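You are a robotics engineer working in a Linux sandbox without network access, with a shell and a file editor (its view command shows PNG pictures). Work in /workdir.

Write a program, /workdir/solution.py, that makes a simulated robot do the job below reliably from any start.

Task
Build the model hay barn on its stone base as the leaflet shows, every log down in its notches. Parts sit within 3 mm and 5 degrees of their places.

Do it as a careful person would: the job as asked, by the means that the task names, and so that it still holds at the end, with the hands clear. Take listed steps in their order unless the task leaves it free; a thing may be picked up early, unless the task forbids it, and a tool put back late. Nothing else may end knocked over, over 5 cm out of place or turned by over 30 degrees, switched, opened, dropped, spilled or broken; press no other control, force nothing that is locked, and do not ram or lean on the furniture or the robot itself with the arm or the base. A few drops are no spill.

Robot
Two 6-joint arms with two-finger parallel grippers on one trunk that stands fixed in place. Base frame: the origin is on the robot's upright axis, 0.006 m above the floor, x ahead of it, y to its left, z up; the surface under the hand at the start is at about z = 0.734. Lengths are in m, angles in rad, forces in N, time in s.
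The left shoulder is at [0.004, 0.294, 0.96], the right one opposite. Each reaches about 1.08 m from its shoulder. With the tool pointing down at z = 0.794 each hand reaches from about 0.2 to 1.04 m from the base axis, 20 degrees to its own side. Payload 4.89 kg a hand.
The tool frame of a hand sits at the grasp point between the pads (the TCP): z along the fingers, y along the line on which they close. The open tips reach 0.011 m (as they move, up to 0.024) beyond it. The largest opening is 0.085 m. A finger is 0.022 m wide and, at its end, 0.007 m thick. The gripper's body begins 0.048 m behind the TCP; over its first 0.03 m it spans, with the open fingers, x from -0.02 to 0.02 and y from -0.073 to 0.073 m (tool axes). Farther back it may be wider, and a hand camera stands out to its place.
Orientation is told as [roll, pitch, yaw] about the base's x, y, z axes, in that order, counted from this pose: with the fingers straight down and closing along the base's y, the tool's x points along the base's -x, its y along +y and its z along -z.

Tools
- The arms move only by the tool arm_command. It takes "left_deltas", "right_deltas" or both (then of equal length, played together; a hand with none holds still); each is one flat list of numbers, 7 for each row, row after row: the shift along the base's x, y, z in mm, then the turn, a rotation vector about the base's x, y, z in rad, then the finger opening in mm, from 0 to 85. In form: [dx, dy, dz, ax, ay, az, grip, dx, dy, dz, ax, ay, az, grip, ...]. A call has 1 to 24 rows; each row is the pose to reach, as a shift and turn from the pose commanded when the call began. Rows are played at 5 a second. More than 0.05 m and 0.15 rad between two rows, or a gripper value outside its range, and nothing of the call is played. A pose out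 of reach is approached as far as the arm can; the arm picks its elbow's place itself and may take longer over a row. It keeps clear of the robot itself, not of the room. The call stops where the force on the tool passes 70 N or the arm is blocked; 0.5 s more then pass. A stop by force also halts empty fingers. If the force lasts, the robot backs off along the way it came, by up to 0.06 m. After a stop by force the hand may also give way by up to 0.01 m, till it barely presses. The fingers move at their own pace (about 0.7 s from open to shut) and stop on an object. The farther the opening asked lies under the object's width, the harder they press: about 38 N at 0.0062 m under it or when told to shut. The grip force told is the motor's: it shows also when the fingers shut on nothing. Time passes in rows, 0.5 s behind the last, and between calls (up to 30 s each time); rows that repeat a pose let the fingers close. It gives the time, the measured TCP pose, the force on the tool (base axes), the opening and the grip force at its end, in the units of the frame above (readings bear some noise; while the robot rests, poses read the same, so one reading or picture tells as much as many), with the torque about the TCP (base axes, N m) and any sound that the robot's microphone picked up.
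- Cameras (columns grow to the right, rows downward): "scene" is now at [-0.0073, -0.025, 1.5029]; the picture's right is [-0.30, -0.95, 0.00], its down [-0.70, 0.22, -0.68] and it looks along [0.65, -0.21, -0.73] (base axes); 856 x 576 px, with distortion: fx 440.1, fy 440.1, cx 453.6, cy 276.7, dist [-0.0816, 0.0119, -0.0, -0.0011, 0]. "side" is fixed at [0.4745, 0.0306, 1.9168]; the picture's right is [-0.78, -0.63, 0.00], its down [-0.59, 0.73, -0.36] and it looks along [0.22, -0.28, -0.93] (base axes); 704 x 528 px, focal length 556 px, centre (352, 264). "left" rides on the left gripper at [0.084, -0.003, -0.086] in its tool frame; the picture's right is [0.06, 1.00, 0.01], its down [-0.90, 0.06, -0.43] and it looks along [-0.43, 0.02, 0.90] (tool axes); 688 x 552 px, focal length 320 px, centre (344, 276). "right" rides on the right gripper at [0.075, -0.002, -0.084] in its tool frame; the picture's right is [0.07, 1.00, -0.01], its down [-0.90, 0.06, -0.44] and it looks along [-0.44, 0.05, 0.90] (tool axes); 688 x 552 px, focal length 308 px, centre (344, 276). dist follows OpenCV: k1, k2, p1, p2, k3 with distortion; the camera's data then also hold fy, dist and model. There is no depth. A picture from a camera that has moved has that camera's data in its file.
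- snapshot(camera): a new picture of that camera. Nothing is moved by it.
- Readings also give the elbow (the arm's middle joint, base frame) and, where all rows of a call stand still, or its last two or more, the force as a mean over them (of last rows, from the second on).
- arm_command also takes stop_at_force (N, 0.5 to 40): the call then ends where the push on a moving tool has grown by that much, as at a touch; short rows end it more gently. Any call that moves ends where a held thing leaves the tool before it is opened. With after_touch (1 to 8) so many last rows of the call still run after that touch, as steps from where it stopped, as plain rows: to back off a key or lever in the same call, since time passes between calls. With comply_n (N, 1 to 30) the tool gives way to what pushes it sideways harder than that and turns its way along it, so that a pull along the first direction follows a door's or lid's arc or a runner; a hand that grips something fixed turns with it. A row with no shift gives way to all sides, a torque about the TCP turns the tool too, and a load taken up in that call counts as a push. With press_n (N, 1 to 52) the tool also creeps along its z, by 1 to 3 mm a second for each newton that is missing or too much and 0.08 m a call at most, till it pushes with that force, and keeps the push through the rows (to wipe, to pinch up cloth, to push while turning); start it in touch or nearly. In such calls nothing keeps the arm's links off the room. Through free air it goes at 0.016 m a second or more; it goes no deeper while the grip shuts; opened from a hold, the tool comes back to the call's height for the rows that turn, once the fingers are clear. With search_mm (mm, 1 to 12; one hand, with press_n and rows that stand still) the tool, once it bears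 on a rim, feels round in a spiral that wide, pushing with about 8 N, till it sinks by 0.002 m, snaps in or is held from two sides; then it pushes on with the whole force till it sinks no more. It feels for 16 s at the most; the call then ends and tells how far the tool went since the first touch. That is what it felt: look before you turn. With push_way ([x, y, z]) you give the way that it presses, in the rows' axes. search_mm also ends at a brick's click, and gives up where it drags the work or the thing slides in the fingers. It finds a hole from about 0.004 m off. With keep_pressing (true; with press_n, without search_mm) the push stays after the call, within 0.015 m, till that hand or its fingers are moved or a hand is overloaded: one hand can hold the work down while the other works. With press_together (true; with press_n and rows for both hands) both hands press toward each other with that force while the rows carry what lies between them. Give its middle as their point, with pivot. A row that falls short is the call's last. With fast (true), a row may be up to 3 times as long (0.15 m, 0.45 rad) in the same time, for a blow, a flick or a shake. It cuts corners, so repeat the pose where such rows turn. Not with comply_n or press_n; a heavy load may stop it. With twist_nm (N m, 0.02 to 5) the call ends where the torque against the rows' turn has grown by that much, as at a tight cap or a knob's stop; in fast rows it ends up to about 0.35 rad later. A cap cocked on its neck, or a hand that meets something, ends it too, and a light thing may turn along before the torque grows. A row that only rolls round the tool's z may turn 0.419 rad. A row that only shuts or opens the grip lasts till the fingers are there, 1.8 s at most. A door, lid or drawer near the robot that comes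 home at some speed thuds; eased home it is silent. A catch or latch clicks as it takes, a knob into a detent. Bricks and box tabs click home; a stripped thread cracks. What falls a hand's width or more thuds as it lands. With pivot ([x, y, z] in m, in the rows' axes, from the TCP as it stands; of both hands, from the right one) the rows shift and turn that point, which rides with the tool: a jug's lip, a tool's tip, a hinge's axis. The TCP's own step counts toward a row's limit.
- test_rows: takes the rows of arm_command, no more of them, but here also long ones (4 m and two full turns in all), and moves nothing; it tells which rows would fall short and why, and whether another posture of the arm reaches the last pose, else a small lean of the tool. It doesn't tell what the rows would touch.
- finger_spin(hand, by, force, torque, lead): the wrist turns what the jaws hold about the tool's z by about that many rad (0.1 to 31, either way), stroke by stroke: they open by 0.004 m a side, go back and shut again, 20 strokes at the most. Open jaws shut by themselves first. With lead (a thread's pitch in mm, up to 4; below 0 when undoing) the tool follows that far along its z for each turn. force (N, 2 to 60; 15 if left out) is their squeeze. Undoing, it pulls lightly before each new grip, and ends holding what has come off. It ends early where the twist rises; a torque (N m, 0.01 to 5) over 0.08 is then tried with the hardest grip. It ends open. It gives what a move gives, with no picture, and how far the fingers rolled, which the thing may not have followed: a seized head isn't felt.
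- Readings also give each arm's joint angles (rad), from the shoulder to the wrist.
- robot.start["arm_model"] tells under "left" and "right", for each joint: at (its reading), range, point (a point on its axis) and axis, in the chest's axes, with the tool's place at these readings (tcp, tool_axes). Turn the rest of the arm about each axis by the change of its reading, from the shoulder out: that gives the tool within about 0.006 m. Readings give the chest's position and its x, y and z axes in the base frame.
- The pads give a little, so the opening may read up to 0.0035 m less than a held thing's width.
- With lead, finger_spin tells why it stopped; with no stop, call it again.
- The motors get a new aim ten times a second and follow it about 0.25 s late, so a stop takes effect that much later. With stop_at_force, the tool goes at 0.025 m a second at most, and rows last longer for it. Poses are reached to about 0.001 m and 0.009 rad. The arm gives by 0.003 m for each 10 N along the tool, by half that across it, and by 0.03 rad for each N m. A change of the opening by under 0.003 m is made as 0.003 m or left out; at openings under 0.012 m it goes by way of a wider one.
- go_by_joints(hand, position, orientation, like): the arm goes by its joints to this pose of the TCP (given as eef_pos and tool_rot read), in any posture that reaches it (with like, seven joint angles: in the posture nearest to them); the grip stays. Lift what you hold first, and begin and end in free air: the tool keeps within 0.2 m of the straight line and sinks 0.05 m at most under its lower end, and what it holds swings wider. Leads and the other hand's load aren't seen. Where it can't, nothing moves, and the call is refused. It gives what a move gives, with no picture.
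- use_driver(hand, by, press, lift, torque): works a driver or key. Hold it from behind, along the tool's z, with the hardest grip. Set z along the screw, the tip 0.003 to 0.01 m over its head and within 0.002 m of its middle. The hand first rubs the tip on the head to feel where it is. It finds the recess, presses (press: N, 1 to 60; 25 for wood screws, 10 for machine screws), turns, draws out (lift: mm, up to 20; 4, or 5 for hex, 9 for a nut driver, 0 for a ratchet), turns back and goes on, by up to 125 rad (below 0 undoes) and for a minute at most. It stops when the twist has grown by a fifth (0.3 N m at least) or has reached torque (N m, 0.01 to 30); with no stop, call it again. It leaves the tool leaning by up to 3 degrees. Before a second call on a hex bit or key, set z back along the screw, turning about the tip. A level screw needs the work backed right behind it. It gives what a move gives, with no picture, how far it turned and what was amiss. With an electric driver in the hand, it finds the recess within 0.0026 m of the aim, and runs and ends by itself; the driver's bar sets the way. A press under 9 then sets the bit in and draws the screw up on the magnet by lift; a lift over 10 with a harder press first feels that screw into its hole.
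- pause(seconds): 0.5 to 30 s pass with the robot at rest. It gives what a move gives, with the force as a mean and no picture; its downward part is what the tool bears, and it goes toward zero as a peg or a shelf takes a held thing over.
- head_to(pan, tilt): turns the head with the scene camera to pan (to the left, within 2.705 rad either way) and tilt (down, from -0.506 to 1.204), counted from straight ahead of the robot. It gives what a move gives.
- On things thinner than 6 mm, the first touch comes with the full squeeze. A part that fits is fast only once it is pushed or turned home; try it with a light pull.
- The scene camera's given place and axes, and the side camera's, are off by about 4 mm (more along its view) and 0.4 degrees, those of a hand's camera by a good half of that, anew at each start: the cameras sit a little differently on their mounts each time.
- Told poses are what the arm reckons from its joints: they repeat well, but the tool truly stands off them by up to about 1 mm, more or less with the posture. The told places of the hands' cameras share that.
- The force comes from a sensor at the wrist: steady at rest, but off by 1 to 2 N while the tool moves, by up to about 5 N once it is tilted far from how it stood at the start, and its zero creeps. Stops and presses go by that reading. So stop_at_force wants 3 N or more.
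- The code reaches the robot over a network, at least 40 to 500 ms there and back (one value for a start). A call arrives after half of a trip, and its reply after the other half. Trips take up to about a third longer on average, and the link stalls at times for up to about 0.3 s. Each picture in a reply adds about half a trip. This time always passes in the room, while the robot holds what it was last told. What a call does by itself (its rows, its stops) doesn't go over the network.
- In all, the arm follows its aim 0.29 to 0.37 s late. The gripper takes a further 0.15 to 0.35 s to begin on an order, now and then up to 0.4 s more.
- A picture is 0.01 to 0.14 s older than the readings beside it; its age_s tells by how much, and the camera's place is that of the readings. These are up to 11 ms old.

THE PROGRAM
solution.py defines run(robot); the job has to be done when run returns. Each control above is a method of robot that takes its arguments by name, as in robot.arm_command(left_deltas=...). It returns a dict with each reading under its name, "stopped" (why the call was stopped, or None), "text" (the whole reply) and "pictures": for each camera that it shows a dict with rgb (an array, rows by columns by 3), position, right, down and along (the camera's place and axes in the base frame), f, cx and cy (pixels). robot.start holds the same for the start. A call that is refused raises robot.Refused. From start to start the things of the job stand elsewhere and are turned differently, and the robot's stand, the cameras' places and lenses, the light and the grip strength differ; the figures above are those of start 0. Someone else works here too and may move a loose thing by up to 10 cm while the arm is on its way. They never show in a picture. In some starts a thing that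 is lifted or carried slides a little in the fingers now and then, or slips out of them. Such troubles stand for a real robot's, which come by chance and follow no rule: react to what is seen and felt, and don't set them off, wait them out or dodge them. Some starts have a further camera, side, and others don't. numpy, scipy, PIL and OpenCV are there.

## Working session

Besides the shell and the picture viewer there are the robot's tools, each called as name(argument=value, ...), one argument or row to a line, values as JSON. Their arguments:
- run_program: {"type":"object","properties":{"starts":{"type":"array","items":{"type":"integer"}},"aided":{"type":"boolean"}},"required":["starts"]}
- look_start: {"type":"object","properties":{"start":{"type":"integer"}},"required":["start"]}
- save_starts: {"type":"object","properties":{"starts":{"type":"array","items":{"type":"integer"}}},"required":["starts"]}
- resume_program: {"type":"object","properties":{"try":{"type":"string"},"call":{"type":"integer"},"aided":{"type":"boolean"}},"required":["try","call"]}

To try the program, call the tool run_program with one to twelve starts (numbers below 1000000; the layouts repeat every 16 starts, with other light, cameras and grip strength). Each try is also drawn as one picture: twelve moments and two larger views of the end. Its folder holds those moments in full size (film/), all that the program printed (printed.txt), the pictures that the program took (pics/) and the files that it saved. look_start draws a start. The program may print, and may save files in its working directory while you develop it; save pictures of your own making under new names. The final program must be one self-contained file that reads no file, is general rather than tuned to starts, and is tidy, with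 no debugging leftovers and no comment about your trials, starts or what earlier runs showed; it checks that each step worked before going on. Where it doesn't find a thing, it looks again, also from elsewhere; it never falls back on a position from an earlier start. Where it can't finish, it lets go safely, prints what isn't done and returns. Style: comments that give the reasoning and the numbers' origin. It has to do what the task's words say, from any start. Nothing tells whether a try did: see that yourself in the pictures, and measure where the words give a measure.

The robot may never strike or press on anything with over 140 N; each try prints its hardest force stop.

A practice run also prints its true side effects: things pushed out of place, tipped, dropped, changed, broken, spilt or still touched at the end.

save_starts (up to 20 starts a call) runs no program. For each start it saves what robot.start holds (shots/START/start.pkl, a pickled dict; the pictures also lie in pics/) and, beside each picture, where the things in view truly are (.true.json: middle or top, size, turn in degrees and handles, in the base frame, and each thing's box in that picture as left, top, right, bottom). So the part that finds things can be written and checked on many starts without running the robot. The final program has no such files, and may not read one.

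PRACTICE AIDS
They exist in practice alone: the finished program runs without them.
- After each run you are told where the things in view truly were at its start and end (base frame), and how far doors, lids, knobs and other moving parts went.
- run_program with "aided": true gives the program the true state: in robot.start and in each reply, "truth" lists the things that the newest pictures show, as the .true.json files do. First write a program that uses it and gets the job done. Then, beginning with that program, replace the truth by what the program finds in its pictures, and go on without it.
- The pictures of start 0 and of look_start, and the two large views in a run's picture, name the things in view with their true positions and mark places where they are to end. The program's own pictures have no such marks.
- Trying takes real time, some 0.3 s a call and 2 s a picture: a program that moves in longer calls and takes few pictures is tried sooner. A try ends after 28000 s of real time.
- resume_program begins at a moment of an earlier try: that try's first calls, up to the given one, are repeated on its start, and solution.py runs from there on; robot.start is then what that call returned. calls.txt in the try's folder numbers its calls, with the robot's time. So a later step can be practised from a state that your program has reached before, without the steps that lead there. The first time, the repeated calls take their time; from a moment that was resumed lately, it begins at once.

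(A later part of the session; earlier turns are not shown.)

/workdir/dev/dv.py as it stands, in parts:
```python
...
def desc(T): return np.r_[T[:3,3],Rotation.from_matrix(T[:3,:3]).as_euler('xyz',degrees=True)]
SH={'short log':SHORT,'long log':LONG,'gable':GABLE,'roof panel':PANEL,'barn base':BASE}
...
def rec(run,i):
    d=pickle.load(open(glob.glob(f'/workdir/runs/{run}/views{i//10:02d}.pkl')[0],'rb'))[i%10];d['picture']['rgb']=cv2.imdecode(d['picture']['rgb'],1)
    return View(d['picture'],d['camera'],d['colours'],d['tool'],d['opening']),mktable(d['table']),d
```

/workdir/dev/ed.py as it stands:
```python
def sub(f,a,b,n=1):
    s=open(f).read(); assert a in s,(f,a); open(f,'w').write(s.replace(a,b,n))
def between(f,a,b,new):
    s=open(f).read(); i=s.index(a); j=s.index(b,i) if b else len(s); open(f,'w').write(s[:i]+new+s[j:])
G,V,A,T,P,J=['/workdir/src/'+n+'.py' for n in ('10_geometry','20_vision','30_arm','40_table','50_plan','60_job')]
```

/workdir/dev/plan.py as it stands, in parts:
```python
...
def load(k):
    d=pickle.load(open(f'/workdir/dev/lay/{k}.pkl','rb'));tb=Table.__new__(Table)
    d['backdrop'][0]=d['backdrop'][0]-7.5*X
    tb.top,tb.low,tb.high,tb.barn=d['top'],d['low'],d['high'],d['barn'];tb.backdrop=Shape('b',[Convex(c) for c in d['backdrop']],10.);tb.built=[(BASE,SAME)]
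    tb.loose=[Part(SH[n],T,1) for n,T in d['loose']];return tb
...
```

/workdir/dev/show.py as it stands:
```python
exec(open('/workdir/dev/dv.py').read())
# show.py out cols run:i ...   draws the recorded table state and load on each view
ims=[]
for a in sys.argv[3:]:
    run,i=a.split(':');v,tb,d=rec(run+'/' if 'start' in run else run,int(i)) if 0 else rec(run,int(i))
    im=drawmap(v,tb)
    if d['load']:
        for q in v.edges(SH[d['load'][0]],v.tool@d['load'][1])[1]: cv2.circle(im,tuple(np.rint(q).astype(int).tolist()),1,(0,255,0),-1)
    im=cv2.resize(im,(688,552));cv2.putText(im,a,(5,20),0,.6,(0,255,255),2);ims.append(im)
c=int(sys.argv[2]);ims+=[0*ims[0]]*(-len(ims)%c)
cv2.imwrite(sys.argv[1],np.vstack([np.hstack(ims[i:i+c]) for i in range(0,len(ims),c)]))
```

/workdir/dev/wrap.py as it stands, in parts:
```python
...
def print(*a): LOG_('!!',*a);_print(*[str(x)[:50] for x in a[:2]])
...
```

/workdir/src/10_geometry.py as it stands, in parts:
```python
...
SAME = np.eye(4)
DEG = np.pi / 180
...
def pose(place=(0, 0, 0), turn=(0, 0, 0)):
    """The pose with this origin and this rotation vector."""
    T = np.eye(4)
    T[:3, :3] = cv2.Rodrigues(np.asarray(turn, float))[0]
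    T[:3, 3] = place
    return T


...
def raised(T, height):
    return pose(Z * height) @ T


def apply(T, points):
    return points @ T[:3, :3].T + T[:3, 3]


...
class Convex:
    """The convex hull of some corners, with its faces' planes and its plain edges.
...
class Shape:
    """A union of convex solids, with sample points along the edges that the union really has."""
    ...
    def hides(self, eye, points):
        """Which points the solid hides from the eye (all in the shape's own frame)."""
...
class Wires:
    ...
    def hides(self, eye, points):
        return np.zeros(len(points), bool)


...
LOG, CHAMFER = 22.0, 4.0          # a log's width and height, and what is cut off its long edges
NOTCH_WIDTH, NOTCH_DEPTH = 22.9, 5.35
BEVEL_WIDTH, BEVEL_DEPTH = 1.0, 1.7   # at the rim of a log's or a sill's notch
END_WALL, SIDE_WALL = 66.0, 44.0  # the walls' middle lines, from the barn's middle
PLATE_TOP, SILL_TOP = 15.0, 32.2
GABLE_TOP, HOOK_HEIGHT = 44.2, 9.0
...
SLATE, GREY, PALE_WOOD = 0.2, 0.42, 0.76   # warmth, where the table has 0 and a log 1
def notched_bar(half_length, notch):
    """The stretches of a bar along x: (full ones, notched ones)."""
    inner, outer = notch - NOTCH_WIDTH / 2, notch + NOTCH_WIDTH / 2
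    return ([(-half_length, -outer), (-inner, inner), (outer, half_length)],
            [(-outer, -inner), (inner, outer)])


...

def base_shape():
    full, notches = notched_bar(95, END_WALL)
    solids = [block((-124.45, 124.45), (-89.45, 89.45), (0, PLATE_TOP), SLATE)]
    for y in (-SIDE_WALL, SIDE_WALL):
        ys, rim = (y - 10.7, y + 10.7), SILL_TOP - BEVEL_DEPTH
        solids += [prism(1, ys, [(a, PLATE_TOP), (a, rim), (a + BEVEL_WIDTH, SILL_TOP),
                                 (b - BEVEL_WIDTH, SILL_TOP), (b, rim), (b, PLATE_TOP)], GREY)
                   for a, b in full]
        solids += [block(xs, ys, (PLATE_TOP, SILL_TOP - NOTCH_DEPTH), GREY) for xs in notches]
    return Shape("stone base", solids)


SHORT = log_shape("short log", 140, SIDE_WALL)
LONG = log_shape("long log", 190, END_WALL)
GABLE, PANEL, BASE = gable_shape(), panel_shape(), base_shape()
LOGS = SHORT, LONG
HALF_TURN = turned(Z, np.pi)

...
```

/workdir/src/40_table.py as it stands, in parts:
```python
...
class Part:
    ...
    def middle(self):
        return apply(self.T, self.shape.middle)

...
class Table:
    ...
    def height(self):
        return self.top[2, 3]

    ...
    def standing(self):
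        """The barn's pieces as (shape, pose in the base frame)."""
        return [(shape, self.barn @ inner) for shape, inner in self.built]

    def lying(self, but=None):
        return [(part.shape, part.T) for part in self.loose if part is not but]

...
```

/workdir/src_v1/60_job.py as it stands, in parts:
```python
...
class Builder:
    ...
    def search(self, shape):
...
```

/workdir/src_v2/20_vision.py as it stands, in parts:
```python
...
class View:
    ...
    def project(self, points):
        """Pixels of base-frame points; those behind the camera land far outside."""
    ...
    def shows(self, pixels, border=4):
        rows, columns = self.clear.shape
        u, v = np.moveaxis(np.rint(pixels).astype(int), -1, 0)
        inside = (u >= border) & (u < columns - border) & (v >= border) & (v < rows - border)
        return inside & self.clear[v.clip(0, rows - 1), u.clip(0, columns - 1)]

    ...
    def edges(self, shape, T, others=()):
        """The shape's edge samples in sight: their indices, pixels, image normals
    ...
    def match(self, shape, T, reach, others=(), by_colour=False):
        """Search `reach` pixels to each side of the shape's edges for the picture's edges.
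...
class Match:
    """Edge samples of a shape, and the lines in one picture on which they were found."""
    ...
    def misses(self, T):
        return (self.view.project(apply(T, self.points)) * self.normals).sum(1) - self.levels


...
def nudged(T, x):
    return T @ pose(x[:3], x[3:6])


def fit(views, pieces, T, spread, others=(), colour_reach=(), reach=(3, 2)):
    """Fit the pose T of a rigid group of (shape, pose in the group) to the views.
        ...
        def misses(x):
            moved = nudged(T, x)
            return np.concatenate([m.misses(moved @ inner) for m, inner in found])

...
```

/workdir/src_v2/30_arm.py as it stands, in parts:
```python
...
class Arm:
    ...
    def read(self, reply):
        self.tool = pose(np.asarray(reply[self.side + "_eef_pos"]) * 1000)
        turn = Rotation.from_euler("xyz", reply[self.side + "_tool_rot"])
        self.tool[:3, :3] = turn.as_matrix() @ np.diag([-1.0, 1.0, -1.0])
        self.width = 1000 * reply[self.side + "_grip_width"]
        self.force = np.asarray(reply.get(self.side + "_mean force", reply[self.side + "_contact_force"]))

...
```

View /workdir/v/a.png

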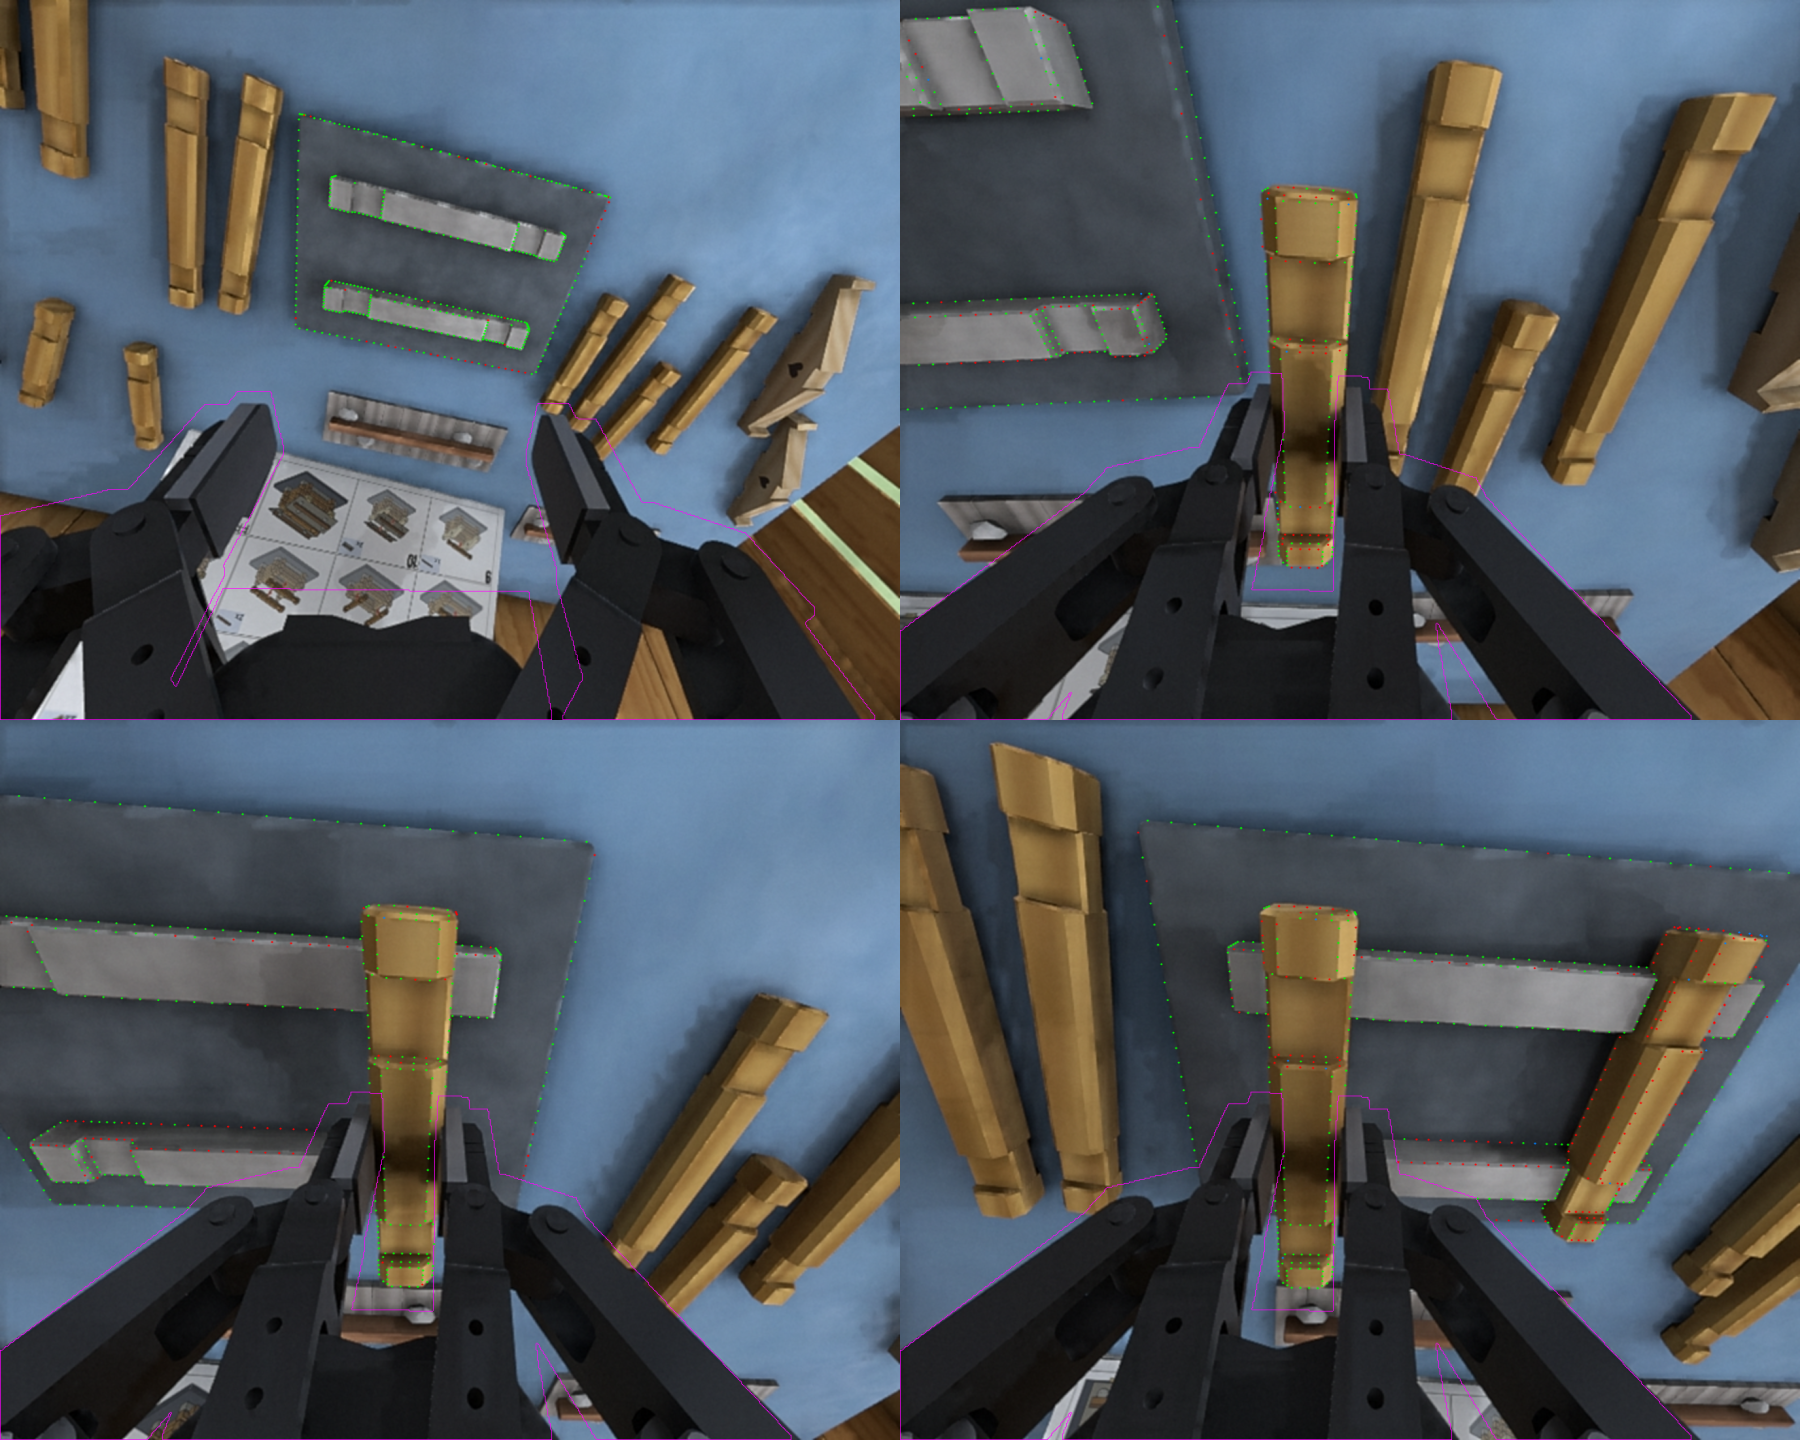

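```bash
cd /workdir && export OMP_NUM_THREADS=1; python - <<'E'
exec(open('/workdir/dev/dv.py').read())
import re
best=[]
for s in (6,8,12,14,7):
  for i in range(6,24):
    v,tb,d=rec(f'013_start{s}',i)
    if v.tool is None: continue
    oth=tb.standing()[1:]+tb.lying()+([(SH[d['load'][0]],v.tool@d['load'][1])] if d['load'] else [])
    for kind,c in [(0,(125*a,90*b,15)) for a in (1,-1) for b in (1,-1)]+[(1,(90*a,44*b,33)) for a in (1,-1) for b in (1,-1)]:
        p=apply(tb.barn,np.array(c,float));q=v.project(p);e=apply(inv(tb.barn),v.eye)
        if v.shows(q,45) and not any(sh.hides(apply(inv(P),v.eye),apply(inv(P),p[None])).any() for sh,P in oth):
            u,w=np.rint(q).astype(int);best.append((kind,norm(p-v.eye)-60*(abs(e[0])>abs(c[0])+20 and e[0]*c[0]>0),v.picture['rgb'][w-45:w+45,u-45:u+45,::-1]))
rows=[np.hstack([cv2.resize(cv2.normalize(b[2],None,0,255,cv2.NORM_MINMAX),None,fx=4,fy=4,interpolation=cv2.INTER_CUBIC) for b in sorted([b for b in best if b[0]==k],key=lambda b:b[1])[:4]]) for k in (0,1)]
cv2.imwrite('v/a.png',np.vstack(rows))
E
```

```text
(no output)
```

View /workdir/v/a.png

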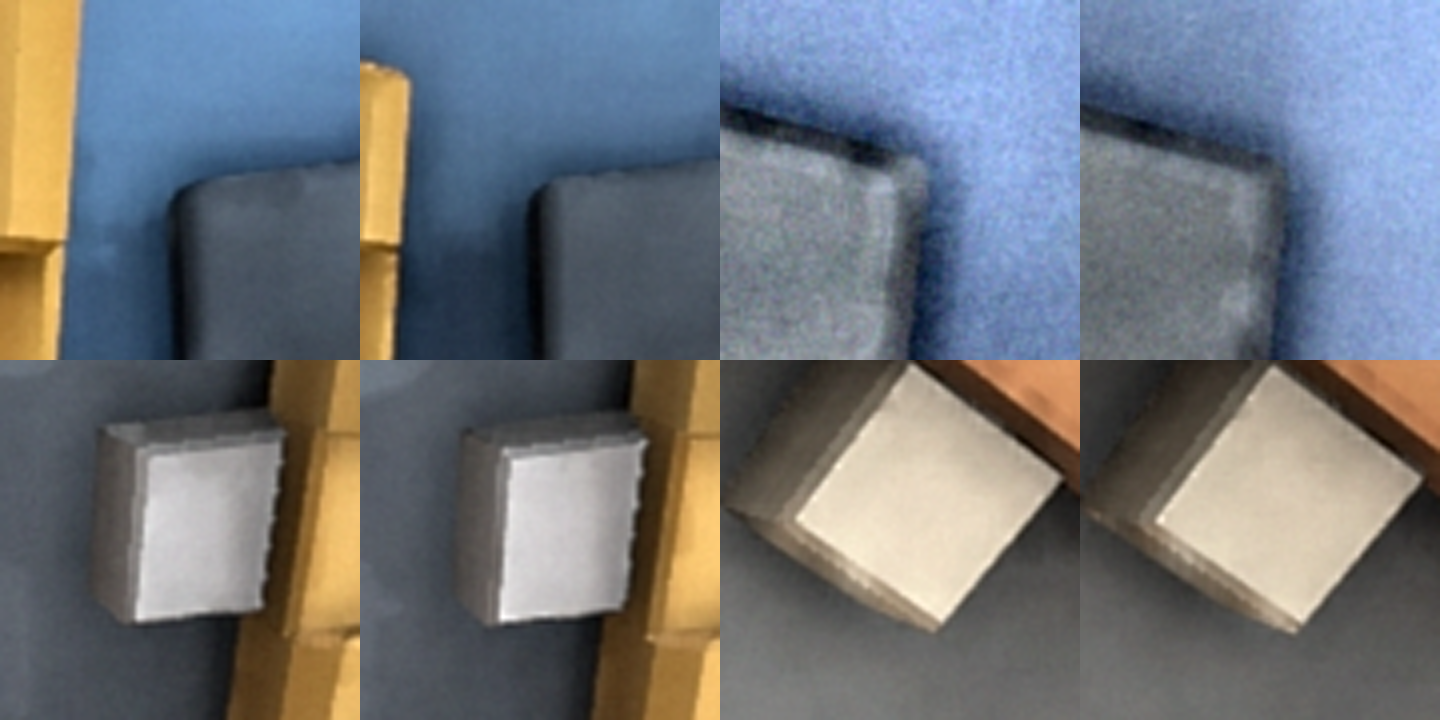

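```bash
cd /workdir && export OMP_NUM_THREADS=1; cat > dev/t17.py <<'E'
exec(open('/workdir/dev/dv.py').read())
import re
from scipy.optimize import least_squares
TR={5:(848,-60,737),6:(710,-114,733),7:(598,-173,750),8:(700,-203,738),9:(641,-212,738.6),10:(612,61,731),11:(654,-172,743),12:(768,-138,732.5),13:(656,-274,747),14:(603,-153,739)}
def mk(a,ze,ab,zb,pt,wt,wf,st,nd,wn):
    full,notches=notched_bar(95,END_WALL)
    ring=lambda x,y,z:[(i*x,j*y,z) for i in(-1,1) for j in(-1,1)]
    S=[Convex(ring(125-ab,90-ab,zb)+ring(125-a,90-a,ze)+ring(115,80,pt),SLATE)]
    for y in(-44,44):
        S+=[Convex([(x,y+j*w,z) for j in(-1,1) for x,w,z in((p,wf,pt),(q,wf,pt),(p,wf,st-1.7),(q,wf,st-1.7),(p+1,wt,st),(q-1,wt,st))],GREY) for p,q in full]
        S+=[Convex([(x,y+j*w,z) for x in xs for j in(-1,1) for w,z in((wf,pt),(wn,st-nd))],GREY) for xs in notches]
    return Shape('b',S)
P=np.array([.5,13.3,.5,1,15,10.5,11,32.2,5.35,10.9]);data={}
for s in map(int,sys.argv[1:]):
    run=f'013_start{s}'
    for i in range(1,36):
        v,tb,d=rec(run,i)
        if v.tool is None or norm((v.eye-tb.barn[:3,3])[:2])>300: continue
        oth=tb.standing()[1:]+tb.lying()+([(SH[d['load'][0]],v.tool@d['load'][1])] if d['load'] else [])
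        data.setdefault((s,d['side']),[]).append((v,oth,raised(tb.barn,TR[s][2]-tb.barn[2,3])))
data={k:L for k,L in data.items() if len(L)>5}
for it in range(3):
    sh=mk(*P);M={}
    for key,L in data.items():
        M[key]=[]
        for v,oth,B in L:
            B,sp=fit([v],[(sh,SAME)],B,(2,2,1.5,.004,.004,.01),oth,reach=(4,3,2));m=v.match(sh,B,2,oth)
            if sp>.55 and len(m.weight)>60:
                k=(abs(m.misses(B))<1.2)&(m.weight>.1);p=m.points[k];z=p[:,2];G=np.zeros((len(p),3,10))
                pl=(abs(p[:,0])>110)|(abs(p[:,1])>70);out=np.sign(p)*(abs(p)>(122,87,99));sy=np.outer(np.sign(p[:,1])*np.sign(abs(p[:,1])-44)*(abs(abs(p[:,1])-44)>9.9),Y)
                for j,(sel,dv) in enumerate([(pl&(abs(z-P[1])<.01),-out),(pl&(abs(z-P[1])<.01),Z),(pl&(abs(z-P[3])<.01),-out),(pl&(abs(z-P[3])<.01),Z),(~pl&(abs(z-P[4])<.01),Z),(abs(z-P[7])<.01,sy),(~pl&(abs(z-P[4])<.01)|(abs(z-P[7]+1.7)<.01),sy),(z>P[7]-P[8]-.01,Z),(abs(z-P[7]+P[8])<.01,-Z),(abs(z-P[7]+P[8])<.01,sy)]): G[...,j]=sel[:,None]*dv
                M[key].append((Match(v,p,m.normals[k],m.levels[k],m.weight[k]),G,sp))
    def res(x):
        o=[x[:10]*3]
        for n,(key,L) in enumerate(M.items()):
            y=x[10+10*n:][:10];B=data[key][0][2]@pose(y[:3],Z*y[3]*DEG);C=inv(pose(y[7:10],y[4:7]*DEG));o+=[y[7:10]*(10,10,30),y[2:3]*30]
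            for m,G,_ in L: o.append((m.view.project(apply(m.view.tool@C@inv(m.view.tool)@B,m.points+G@x[:10]))*m.normals).sum(1)-m.levels)
        return np.concatenate(o)
    r=least_squares(res,np.zeros(10+10*len(M)),max_nfev=4);P=P+r.x[:10]
    print(it,P,'px',np.sqrt(np.mean(r.fun**2)).round(3),'sup',np.mean([q[2] for L in M.values() for q in L]).round(3),flush=True)
for key,y in zip(M,r.x[10:].reshape(-1,10)): print(key,y)
E
(python dev/t17.py 6 7 8 9 > /tmp/a.txt 2>&1 &); python dev/t17.py 11 12 13 14; sleep 10; cat /tmp/a.txt
```

```text
0 [ 0.36 13.59  0.54  0.76 15.27 10.29 10.92 32.05  5.32 10.58] px 0.569 sup 0.799
1 [ 0.33 13.76  0.51  0.81 15.37 10.16 10.94 31.9   5.33 10.35] px 0.537 sup 0.839
2 [ 0.33 13.8   0.6   0.62 15.43 10.1  10.99 31.88  5.35 10.28] px 0.548 sup 0.856
(11, 'left') [ 0.31 -0.35 -0.2   0.12 -0.07 -0.02 -0.11  0.34 -0.15 -0.2 ]
(11, 'right') [ 0.12 -0.    0.03  0.02 -0.01 -0.01 -0.02  0.29 -0.07  0.03]
(12, 'right') [-0.18  0.57  0.02  0.08 -0.11  0.19 -0.09 -0.04  0.04  0.  ]
(13, 'right') [-0.01  0.41  0.03 -0.13  0.09 -0.02  0.13  0.41  0.15  0.02]
(14, 'right') [-1.83 -0.5   0.12  0.14 -0.1   0.37 -0.06  0.45 -0.16  0.12]
0 [ 0.19 14.45  0.37  1.69 16.29 10.43 11.1  32.83  5.34 10.65] px 1.022 sup 0.772
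1 [ 0.16 14.63  0.26  1.94 16.38 10.29 11.07 32.78  5.33 10.4 ] px 0.921 sup 0.823
2 [ 0.14 14.63  0.28  1.91 16.57 10.21 11.17 32.76  5.34 10.31] px 0.859 sup 0.85
(6, 'right') [-0.24  1.7   0.53  0.07  0.03  0.36 -0.01  0.07  0.52  0.52]
(7, 'right') [-0.53 -0.18 -0.17 -0.04  0.06 -0.17  0.08  0.04  0.37 -0.17]
(8, 'right') [-0.71 -0.36  0.03  0.06  0.04  0.11 -0.1   0.12 -0.12  0.04]
(9, 'right') [-0.84  0.89 -0.17  0.01 -0.09  0.13  0.04  0.73 -0.38 -0.17]
(9, 'left') [-0.15 -0.04 -0.22  0.08  0.06  0.11 -0.03  0.08  0.12 -0.22]
```

```bash
cd /workdir && export OMP_NUM_THREADS=1; cat > /tmp/e.py <<'E'
exec(open('/workdir/dev/ed.py').read())
sub(G,"PLATE_TOP, SILL_TOP = 15.0, 32.2","PLATE_TOP, SILL_TOP = 15.8, 32.2")
between(G,"def base_shape():","SHORT = log_shape",'''def base_shape():
    def tapered(xs, ys, levels, warmth):
        """A block that is drawn in on all sides by so much at each height."""
        return Convex([(x, y, z) for z, inset in levels for x in (xs[0] + inset, xs[1] - inset)
                       for y in (ys[0] + inset, ys[1] - inset)], warmth)

    full, notches = notched_bar(95, END_WALL)
    # The plate's rim is rounded.  The edge is put where a camera above it sees the outline.
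    solids = [tapered((-125, 125), (-90, 90), [(1, 0.5), (14.1, 0.3), (PLATE_TOP, 10)], SLATE)]
    for y in (-SIDE_WALL, SIDE_WALL):
        ys, foot = (y - LOG / 2, y + LOG / 2), (PLATE_TOP, 0)
        solids += [tapered(xs, ys, [foot, (SILL_TOP - BEVEL_DEPTH, 0), (SILL_TOP, BEVEL_WIDTH)], GREY) for xs in full]
        solids += [tapered(xs, ys, [foot, (SILL_TOP - NOTCH_DEPTH, 0.7)], GREY) for xs in np.add(notches, (-0.7, 0.7))]
    return Shape("stone base", solids)


''')
E
python /tmp/e.py; cat > dev/t18.py <<'E'
exec(open('/workdir/dev/dv.py').read())
s=int(sys.argv[1]);run=f'013_start{s}';B0=None
for i in range(0,int(sys.argv[2])):
    v,tb,d=rec(run,i)
    if B0 is None: B0=rec(run,2)[1].barn
    if v.tool is None or norm((v.eye-B0[:3,3])[:2])>300: continue
    oth=tb.standing()[1:]+tb.lying()+([(SH[d['load'][0]],v.tool@d['load'][1])] if d['load'] else [])
    B,sp=fit([v],[(BASE,SAME)],B0,(2,2,2,.01,.01,.01),oth,reach=(5,4,3,2));n=len(v.edges(BASE,B,oth)[0])
    if n>100: print(i,d['side'],n,desc(inv(B0)@B),round(sp,2),(v.eye-B0[:3,3]).round())
E
python dev/t18.py 6 50
```

```text
0 right 397 [-0.05 -0.47 -0.13 -0.76  0.    0.02] 0.91 [-97. -24. 337.]
5 right 227 [-0.2   0.05 -0.99  0.11  0.25  0.01] 0.91 [ 30.  73. 339.]
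6 right 434 [-1.06 -0.21  0.23 -0.46  0.12 -0.04] 0.9 [-135. -237.  338.]
10 right 258 [-0.57  0.88 -0.22 -0.36  0.07 -0.04] 0.88 [-33. 177. 168.]
11 right 252 [-0.58  0.88 -0.37 -0.4  -0.05  0.01] 0.91 [-33. 176. 168.]
12 right 306 [-0.77  0.63 -0.25 -0.36  0.09  0.  ] 0.92 [-83.  66. 156.]
13 right 385 [-0.45  0.88 -0.25 -0.4   0.01  0.01] 0.81 [-85.  65. 155.]
16 right 246 [-0.75  0.83 -0.31 -0.39 -0.08  0.01] 0.94 [-72. -66. 157.]
17 right 348 [-0.69  0.54  0.01 -0.38 -0.07  0.01] 0.83 [-75. -67. 154.]
18 right 251 [-1.11  0.96 -0.12 -0.45  0.03 -0.02] 0.93 [ -74. -155.  168.]
19 right 281 [-1.19  0.9   0.04 -0.43  0.04 -0.03] 0.91 [ -76. -154.  169.]
20 right 179 [ 0.34  1.2  -0.28 -0.22 -0.12 -0.05] 0.93 [-45. -82. 166.]
21 right 174 [ 0.3   1.32 -0.38 -0.21 -0.19  0.03] 0.96 [-46. -82. 144.]
22 right 273 [ 0.28  1.44 -0.19 -0.27 -0.29  0.13] 0.8 [-46. -81. 163.]
23 left 158 [-0.88  2.37 -2.03 -0.11 -0.06  0.06] 0.86 [-41. 216. 165.]
24 left 177 [-0.77  1.04 -1.03 -0.17  0.25  0.08] 0.66 [-45. 216. 165.]
25 left 157 [-1.49  0.62 -1.19 -1.09 -0.4  -0.31] 0.73 [ 35.  83. 164.]
26 left 132 [ 0.43  0.29 -0.69  0.    0.17  0.2 ] 0.7 [ 34.  80. 141.]
27 left 242 [ 0.53  0.37  0.85 -0.91  0.14  0.05] 0.48 [ 36.  83. 158.]
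30 right 143 [-0.69  0.66  0.32 -0.34  0.1   0.01] 0.88 [-77. -64. 178.]
31 right 150 [-0.02  0.61  0.66 -0.39  0.7   0.03] 0.77 [-76. -68. 177.]
37 right 156 [-0.71  0.46  0.22 -0.18  0.07 -0.05] 0.81 [-86.  63. 212.]
38 right 146 [-0.66  0.68 -0.19 -0.25 -0.04  0.01] 0.88 [-86.  61. 213.]
39 right 107 [-1.24  0.79  2.54 -1.03  0.48  0.01] 0.83 [-88.  63. 177.]
40 right 111 [-1.4   0.67  0.85 -0.54 -0.82 -0.02] 0.75 [-88.  62. 177.]
41 right 145 [-1.    1.09  0.19 -0.3  -0.25  0.09] 0.81 [ -69. -205.  169.]
42 right 163 [-0.98  0.95  0.35 -0.29 -0.37  0.1 ] 0.81 [ -68. -205.  168.]
47 left 133 [ 0.11  1.04  2.33 -0.17  0.36  0.17] 0.78 [ 36.  80. 185.]
48 left 142 [-2.61 -0.24  4.8   0.3   1.08 -0.02] 0.82 [ 34.  80. 184.]
```

```bash
cd /workdir && export OMP_NUM_THREADS=1; cat > dev/lv.sh <<'E'
grep -v " gap \|stock" runs/$1/log.txt | sed 's/  */ /g; s/np.float64//g; s/np.float32//g; s/array//g' | tr '\n' '~' | sed 's/~ \[view \([0-9]*\) [a-z]*\]/ v\1/g' | tr '~' '\n' | cut -c1-${2:-130}
E
sh dev/lv.sh 013_start10 | head -24; sh dev/lv.sh 013_start9 | grep -B4 -A16 "didn't get hold"; sh dev/lv.sh 013_start12 300 | grep -B4 -A8 "didn't get hold"
```

```text
 [view 0 left]
base [612.3 61.9 729.8 -0. 0. 12.7] 0.95 v1 v2 v3 v4 v5 v6 v7 v8 v9 v10 v11
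short log left (0, 0, 0, 0) [687. 226.] seat 69.0 v12
 pick False [-0.1 0.1 0.2 -0. 0. 0. ] [0.87, 0.75]
 gripped 82.4 22.0 [-0.2 0.5 -0.2] v13
 held [ 0.5 0.1 0.5 0.1 -0. 0. ] 0.9 22.0 v14
 held [-0. -0.1 0.1 -0.2 0. -0. ] 0.85 22.0
 base [-0.2 -0.4 0.2 0. ] 0.78 True lean [-0. 0. -0. 0.] 0.78
 down [-0.2 0. 0.8 -0.1 0.1 0. ] [-0.2 0.9 0.2] v15
 base [ 0.1 -0. -0. -0. ] 0.8 True lean [ 0. 0. 0. -0.] 0.81
 done [ 0.1 -0.1 0.5 -0.1 -0.1 -0. ] 0.86 0.6
short log left (0, 0, 0, 0) [ 697. -179.] seat 94.8 v16
 pick False [ 0.8 -0.8 0.2 -0. -0. 0. ] [0.92, 0.76]
 gripped 106.0 22.0 [-0.3 0.3 -0.1] v17
 held [ 0.3 -0. 0.3 0.1 0.1 0. ] 0.83 22.0 v18
 held [-0. -0. 0. -0.1 0.1 0. ] 0.87 22.0
 base [ 0.2 0.2 0. -0.1] 0.85 True lean [-0. -0. 0. 0.] 0.86
 down [ 0.5 -0.1 0.6 0. 0. 0.2] [0.1 0.7 0.4] v19
 base [-0.2 0.1 -0. 0. ] 0.87 True lean [-0. -0. 0. 0.] 0.86
 done [ 0.4 0.1 0.4 -0.1 0.2 0.1] 0.82 0.5
long log right (0, 0, 0, 0) [ 711. -130.] seat 65.1 v20
 pick False [-0.4 0.9 0.7 0. 0. -0.2] [0.93, 0.82]
 gripped 134.8 22.0 [ 0.4 -0.1 0.3] v21
 held [-0.4 0.1 -0.5 -0. -0. -0.2] 0.91 22.0 v22
 held [-2. 0.1 0.3 -0. -0.2 -0.1] 0.93 75.9
 hand over (0, 0, 48, 0) [ 542.8 -8.1 871.9 179.9 -65.9 -114.9] v91
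 held [-0. 0. 0.1 -0. -0.1 -0. ] 0.95 75.9
 gripped 621.9 0.0 [ 0.2 0.8 -1. ]
!! the fingers didn't get hold of the roof panel v92
 held [-0. -0.1 0. 0. 0. 0. ] 1.0 75.9
 put [ 517.6 -34.9 757.8 -180. 0. -114.9] [ 0.4 -0.1 2.5 0.2 0.2 0.1] [0.6 0.9 0.4] v93
 pick True [-3. -1.7 2. -0.7 -0.3 -0.6] [0.47]
!! the roof panel didn't stay as it was set down v94 v95 v96 v97 v98
 stray 10613 0.48 ('roof panel', ([517.3, -36.3, 736.9, -0.2, 0. , 64.8]), 0.89)
studied [517.6 -34.9 747.8] 1 17 [] v99 v100 v101 v102 v103
studied [527.9 -40.5 869.7] 1 17 []
roof panel right (0, 0, 0, 0) [517. -36.] seat 675.4 v104
 pick False [-0.5 1. 0.4 0.1 -0.1 0. ] [0.9]
 gripped 689.3 11.8 [-0.1 0.6 -0.1] v105
 held [-0.1 0.1 -0. 0.3 -0.2 -0. ] 0.92 11.8 v106
 held [ 0. 0. 0. 0.1 -0.1 -0. ] 0.92 11.8
 base [-2.1 -1.6 0.1 -0. ] 0.95 False lean [ 2.6 2.9 -0.4 0. ] 0.82
 down [ 0.3 -0.6 -0.7 -0.3 -0.2 0. ] [-0.6 0.5 4.7] v107
 base [ 0.4 0.6 -0.1 -0.2] 0.8 False lean [0.6 0.5 0.1 0.2] 0.82
 done [-0.1 1.3 -1.1 0.1 -0.1 -0.1] 0.91 1.4 v108
 done [ 0.9 -0.6 0.8 0. -0.1 -0.1] 0.91 0.9
long log right (0, 0, 0, 0) [ 716. -556.] seat 234.9 v38
 pick False [ 0. -0.5 0.1 -0. -0.1 0.2] [0.96, 0.77]
 gripped 279.5 0.0 [ 0.1 -0.1 -0.4]
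!! the fingers didn't get hold of the long log v39 v40 v41 v42 v43
 stray 3742 1.01 ('long log', ([ 650.5, -617.1, 731.9, 0.4, -0.4, -4.9]), 0.93)
studied [ 715.9 -555.6 760. ] 10 8 []
long log right (0, 0, 0, 0) [ 651. -617.] seat 293.6 v44
 pick False [ 0.1 0.5 0.1 0. 0.1 -0.1] [0.98, 0.79]
 gripped 308.0 22.1 [ 0.2 -0.1 -0.8] v45
 held [-0.3 0. 0.7 -0.1 0. -0. ] 0.86 22.1 v46
 held [-0. -0. 0.1 -0.1 0. -0. ] 0.89 22.1
 base [0.7 0.4 0.3 0.2] 0.78 True lean [ 0.2 -0.4 -0.9 -0.1] 0.87
```

```bash
cd /workdir && export OMP_NUM_THREADS=1; sh dev/lv.sh 013_start10 | grep -m2 -B6 -A5 "made out"; sh dev/lv.sh 013_start9 | grep -B14 "hand over"
```

```text
studied [612.6 62. 731.6] 8 10 ['long log']
short log right (0, 0, 0, 0) [ 752. -475.] seat 358.6 v67
 pick False [25.4 0.6 0.4 0. 0.1 0.4] [0.72, 0.6]
 gripped 387.6 22.0 [ 0.2 -0.1 1.1] v68
 held [11.5 0. 0.5 0.2 3.6 0.2] 0.49 22.0
 held [10.8 0.3 1.2 1.1 2.3 0.2] 0.52 22.0
!! the short log can't be made out in the fingers v69
 held [11.8 0. 0.4 0.3 3.3 0.1] 0.52 22.0
 held [-23.4 0.1 1.6 0.3 -0.8 0. ] 0.73 22.0
 put [ 757.6 -410.6 729.8 0. 0. 23.7] [ 0.1 0.3 1.4 0.1 -0.6 0.3] [-0.4 -0.5 0.2] v70
 pick False [34.8 -0.3 0.8 -0. -0. 0.2] [0.74, 0.64]
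short log right (0, 0, 0, 0) [ 790. -397.] seat 403.7 v71
 pick False [ 9.4 0.1 0.5 -0. -0. -0. ] [0.79, 0.65]
 gripped 414.0 22.0 [-0. -0.2 0.8] v72
 held [-5.3 0.3 2.4 0.3 -1.6 -0.1] 0.5 22.0
 held [-5.3 0.6 2.5 1.2 -1.5 -0. ] 0.5 22.0
!! the short log can't be made out in the fingers v73
 held [-6.9 0.4 3.2 0.1 -2.4 0.1] 0.45 22.0
 held [-6.9 0.5 3.1 0.5 -2.5 0.1] 0.45 22.0
 put [ 792.8 -366.4 729.8 0. 0. 23.9] [ 0.1 -0.2 1. 0.1 0. -0. ] [0.3 0.2 0.7] v74
 pick False [ 0.3 -0.4 0.9 -0. -0. -0.1] [0.85, 0.7]
short log right (0, 0, 0, 0) [ 793. -367.] seat 431.4 v75
 touch [ 0.1 0.2 -0.8 -0. 0. 0. ] [-0.3 0.3 0.7] [1.4 0.7 1.8]
 slid [-77.4 63.1 0.8] [1.4 0.1 0.1] v78 v79 v80 v81 v82
 stray 10819 0.5 ('roof panel', ([953.3, 148.7, 736. , -0.2, -0.3, 64.2]), (0.74))
studied [913.7 180.2 747.1] 1 17 []
slide roof panel left [ 959.4 145.3 782.2 -178.5 9.9 171.8] [-39.3 57.9 0. ] v83
 pick False [-0.6 -0.2 0.6 -0.1 -0. -0. ] [0.74]
 touch [-0.1 -0.1 -1.2 -0.1 0.2 -0.1] [-0.1 -0.1 1.2] [0.3 0.4 2.2]
 slid [-38.7 57.1 1. ] [ 1.3 -2.3 3.3] v84 v85 v86 v87 v88
 stray 10778 0.5 ('roof panel', ([ 915.9, 203.3, 742.8, -178.1, -0.2, 65.9]), (0.87))
studied [914.4 205.2 746.7] 1 17 []
roof panel left (2, 14, 0, 0) [916. 203.] table 584.4 v89
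 pick True [-0.4 -1.5 -0.6 -2.8 0.1 0. ] [0.97]
 gripped 599.4 75.9 [-0.1 -0.1 1.1] v90
 held [-2. 0.1 0.3 -0. -0.2 -0.1] 0.93 75.9
 hand over (0, 0, 48, 0) [ 542.8 -8.1 871.9 179.9 -65.9 -114.9] v91
```

```bash
cd /workdir && export OMP_NUM_THREADS=1; python - <<'E'
exec(open('/workdir/dev/dv.py').read())
last=None
for i in range(1,68):
    v,tb,d=rec('013_start10',i)
    c=[(p.shape.name,p.middle.round().tolist(),round(p.grain,1)) for p in tb.loose if norm(p.middle[:2]-(774,-465))<45]
    if c!=last: print('before view',i,c)
    last=c
E
python dev/show.py v/a.png 3 013_start10:46 013_start10:67 013_start10:75
```

```text
before view 1 []
before view 2 [('long log', [772.0, -466.0, 741.0], np.float64(4.5))]
before view 11 [('long log', [774.0, -466.0, 741.0], np.float64(1.1))]
before view 47 [('short log', [752.0, -476.0, 741.0], np.float64(0.8))]
before view 67 [('short log', [752.0, -475.0, 741.0], np.float64(0.8))]
```

View /workdir/v/a.png

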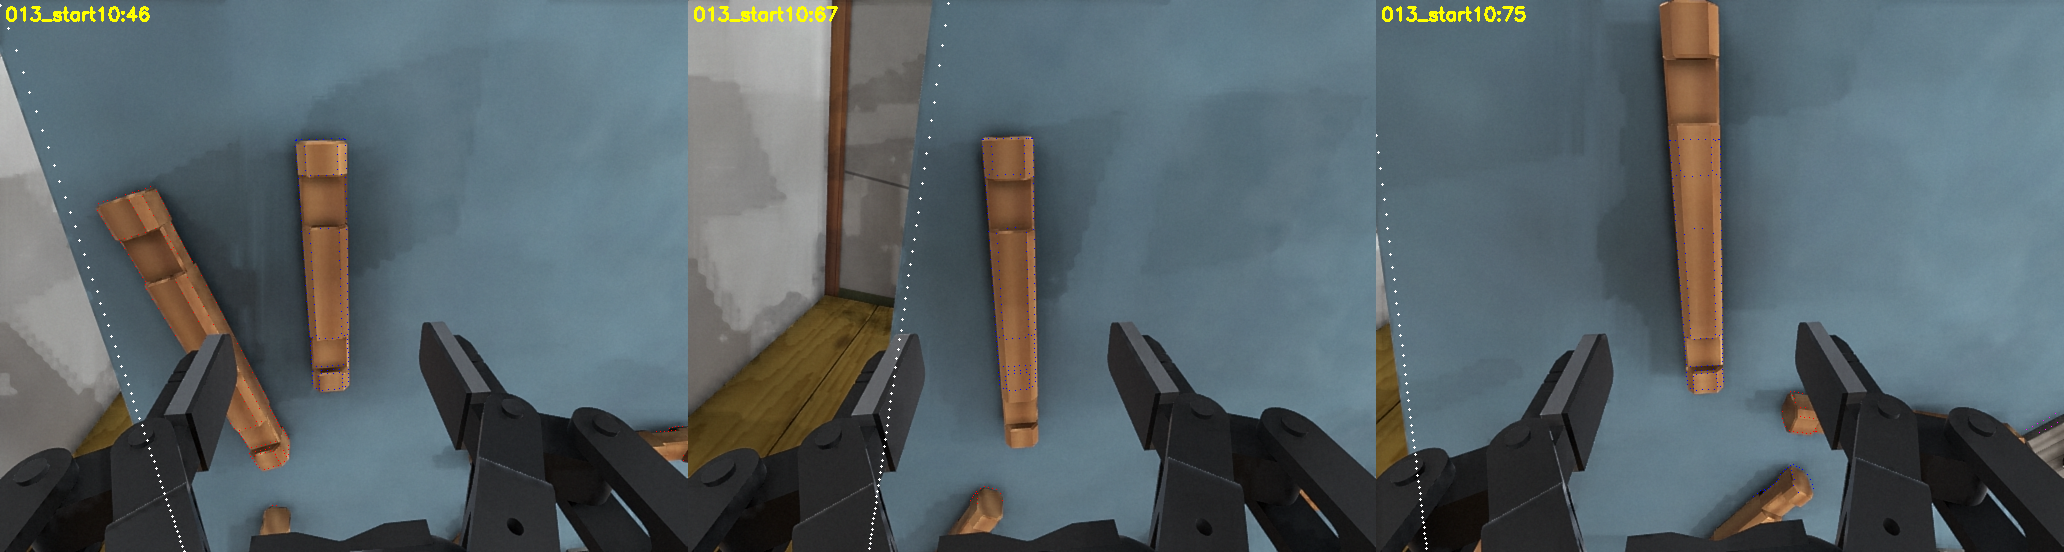

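```bash
cd /workdir && export OMP_NUM_THREADS=1; cat > dev/t19.py <<'E'
exec(open('/workdir/dev/dv.py').read())
import re
from scipy.optimize import least_squares
def mk(bt,w,l,pt,pw,pl,rw):
    ring=lambda x,y,z:[(i*x,j*y,z) for i in(-1,1) for j in(-1,1)]
    return Shape('p',[Convex(ring(l,w,0)+ring(l,w,bt)),Convex(ring(100,rw,bt)+ring(pl,pw,pt))])
P=np.array([6,38,107.5,20,6,100,6.]);N=len(P);data=[]
for s in map(int,sys.argv[1:]):
    run=f'013_start{s}';L=open(f'/workdir/runs/{run}/log.txt').read().split('\n')
    for k,l in enumerate(L):
        if l.startswith('roof panel') and '(0,' in l:
            i=int(re.search(r'\[view (\d+)','\n'.join(L[k:])).group(1));v,tb,d=rec(run,i)
            p=min(tb.loose,key=lambda p:norm(p.middle-v.tool[:3,3]));data.append((v,tb.standing(),p.T))
            v,tb,d=rec(run,i+1)
            if d['load']: data.append((v,tb.standing(),v.tool@d['load'][1]))
for it in range(3):
    sh=mk(*P);M=[]
    for v,oth,B in data:
        B,sp=fit([v],[(sh,SAME)],B,(3,3,1.5,.01,.01,.02),oth,reach=(6,4,3,2));m=v.match(sh,B,2,oth)
        if sp<.6: continue
        k=(abs(m.misses(B))<1.5)&(m.weight>.1);p=m.points[k];z=p[:,2];G=np.zeros((len(p),3,N));eq=lambda a,b:abs(abs(a)-b)<.01;sg=np.sign(p)
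        for j,(sel,dv) in enumerate([(eq(z,P[0]),Z),(eq(p[:,1],P[1]),sg*Y),(eq(p[:,0],P[2]),sg*X),(eq(z,P[3]),Z),(eq(z,P[3])&eq(p[:,1],P[4]),sg*Y),(eq(z,P[3])&eq(p[:,0],P[5]),sg*X),(eq(z,P[0])&eq(p[:,1],P[6]),sg*Y)]): G[...,j]=sel[:,None]*dv
        M.append((Match(v,p,m.normals[k],m.levels[k],m.weight[k]),G,sp,B))
    def res(x):
        return np.concatenate([x[:N]*(3,300,3,3,3,3,3),x[N:]]+[(m.view.project(apply(nudged(B,y*(1,1,1,DEG,DEG,DEG)),m.points+G@x[:N]))*m.normals).sum(1)-m.levels for (m,G,_,B),y in zip(M,x[N:].reshape(-1,6))])
    r=least_squares(res,np.zeros(N+6*len(M)),max_nfev=3);P=P+r.x[:N]
    print(it,len(M),P,'px',np.sqrt(np.mean(r.fun**2)).round(3),'sup',np.mean([q[2] for q in M]).round(3),flush=True)
E
(python dev/t19.py 5 6 7 8 9 > /tmp/a.txt 2>&1 &); python dev/t19.py 10 11 12 13 14; sleep 5; cat /tmp/a.txt; grep -h -A12 '"roof panel"' shots/0/pics/000_scene.true.json | tr -d '\n ' | cut -c1-200; python - <<'E'
import json
for t in json.load(open('/workdir/shots/0/pics/000_scene.true.json'))['things']:
    if t['name'] in('roof panel','gable','barn base'): print({k:v for k,v in t.items() if k!='box'})
E
```

```text
0 28 [  6.12  38.   107.59  19.68   5.94  99.97   6.01] px 0.35 sup 0.921
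1 28 [  6.13  38.   107.64  19.61   5.94 100.01   6.03] px 0.361 sup 0.937
2 28 [  6.13  38.   107.66  19.58   5.94 100.03   6.03] px 0.359 sup 0.937
0 24 [  6.13  38.   107.55  19.68   5.93  99.89   6.01] px 0.347 sup 0.926
1 24 [  6.14  38.   107.58  19.65   5.93  99.94   6.05] px 0.354 sup 0.945
2 24 [  6.17  38.   107.61  19.6    5.93  99.99   6.04] px 0.356 sup 0.944
{"time_s":0.0,"things":[{"name":"barnbase","centre":[0.599,-0.148,0.75],"size":[0.25,0.18,0.032],"yaw":135.0,"tilt":0,"foot_top_z":[0.734,0.766],"box":[359,258,483,366]},{"name":"shortlog","centre":[0
{'name': 'barn base', 'centre': [0.599, -0.148, 0.75], 'size': [0.25, 0.18, 0.032], 'yaw': 135.0, 'tilt': 0, 'foot_top_z': [0.734, 0.766]}
{'name': 'gable', 'centre': [0.652, 0.162, 0.756], 'size': [0.19, 0.022, 0.044], 'yaw': -173.0, 'tilt': 0, 'foot_top_z': [0.734, 0.778]}
{'name': 'roof panel', 'centre': [0.907, 0.07, 0.744], 'size': [0.215, 0.076, 0.02], 'yaw': -84.0, 'tilt': 0, 'foot_top_z': [0.734, 0.754]}
```

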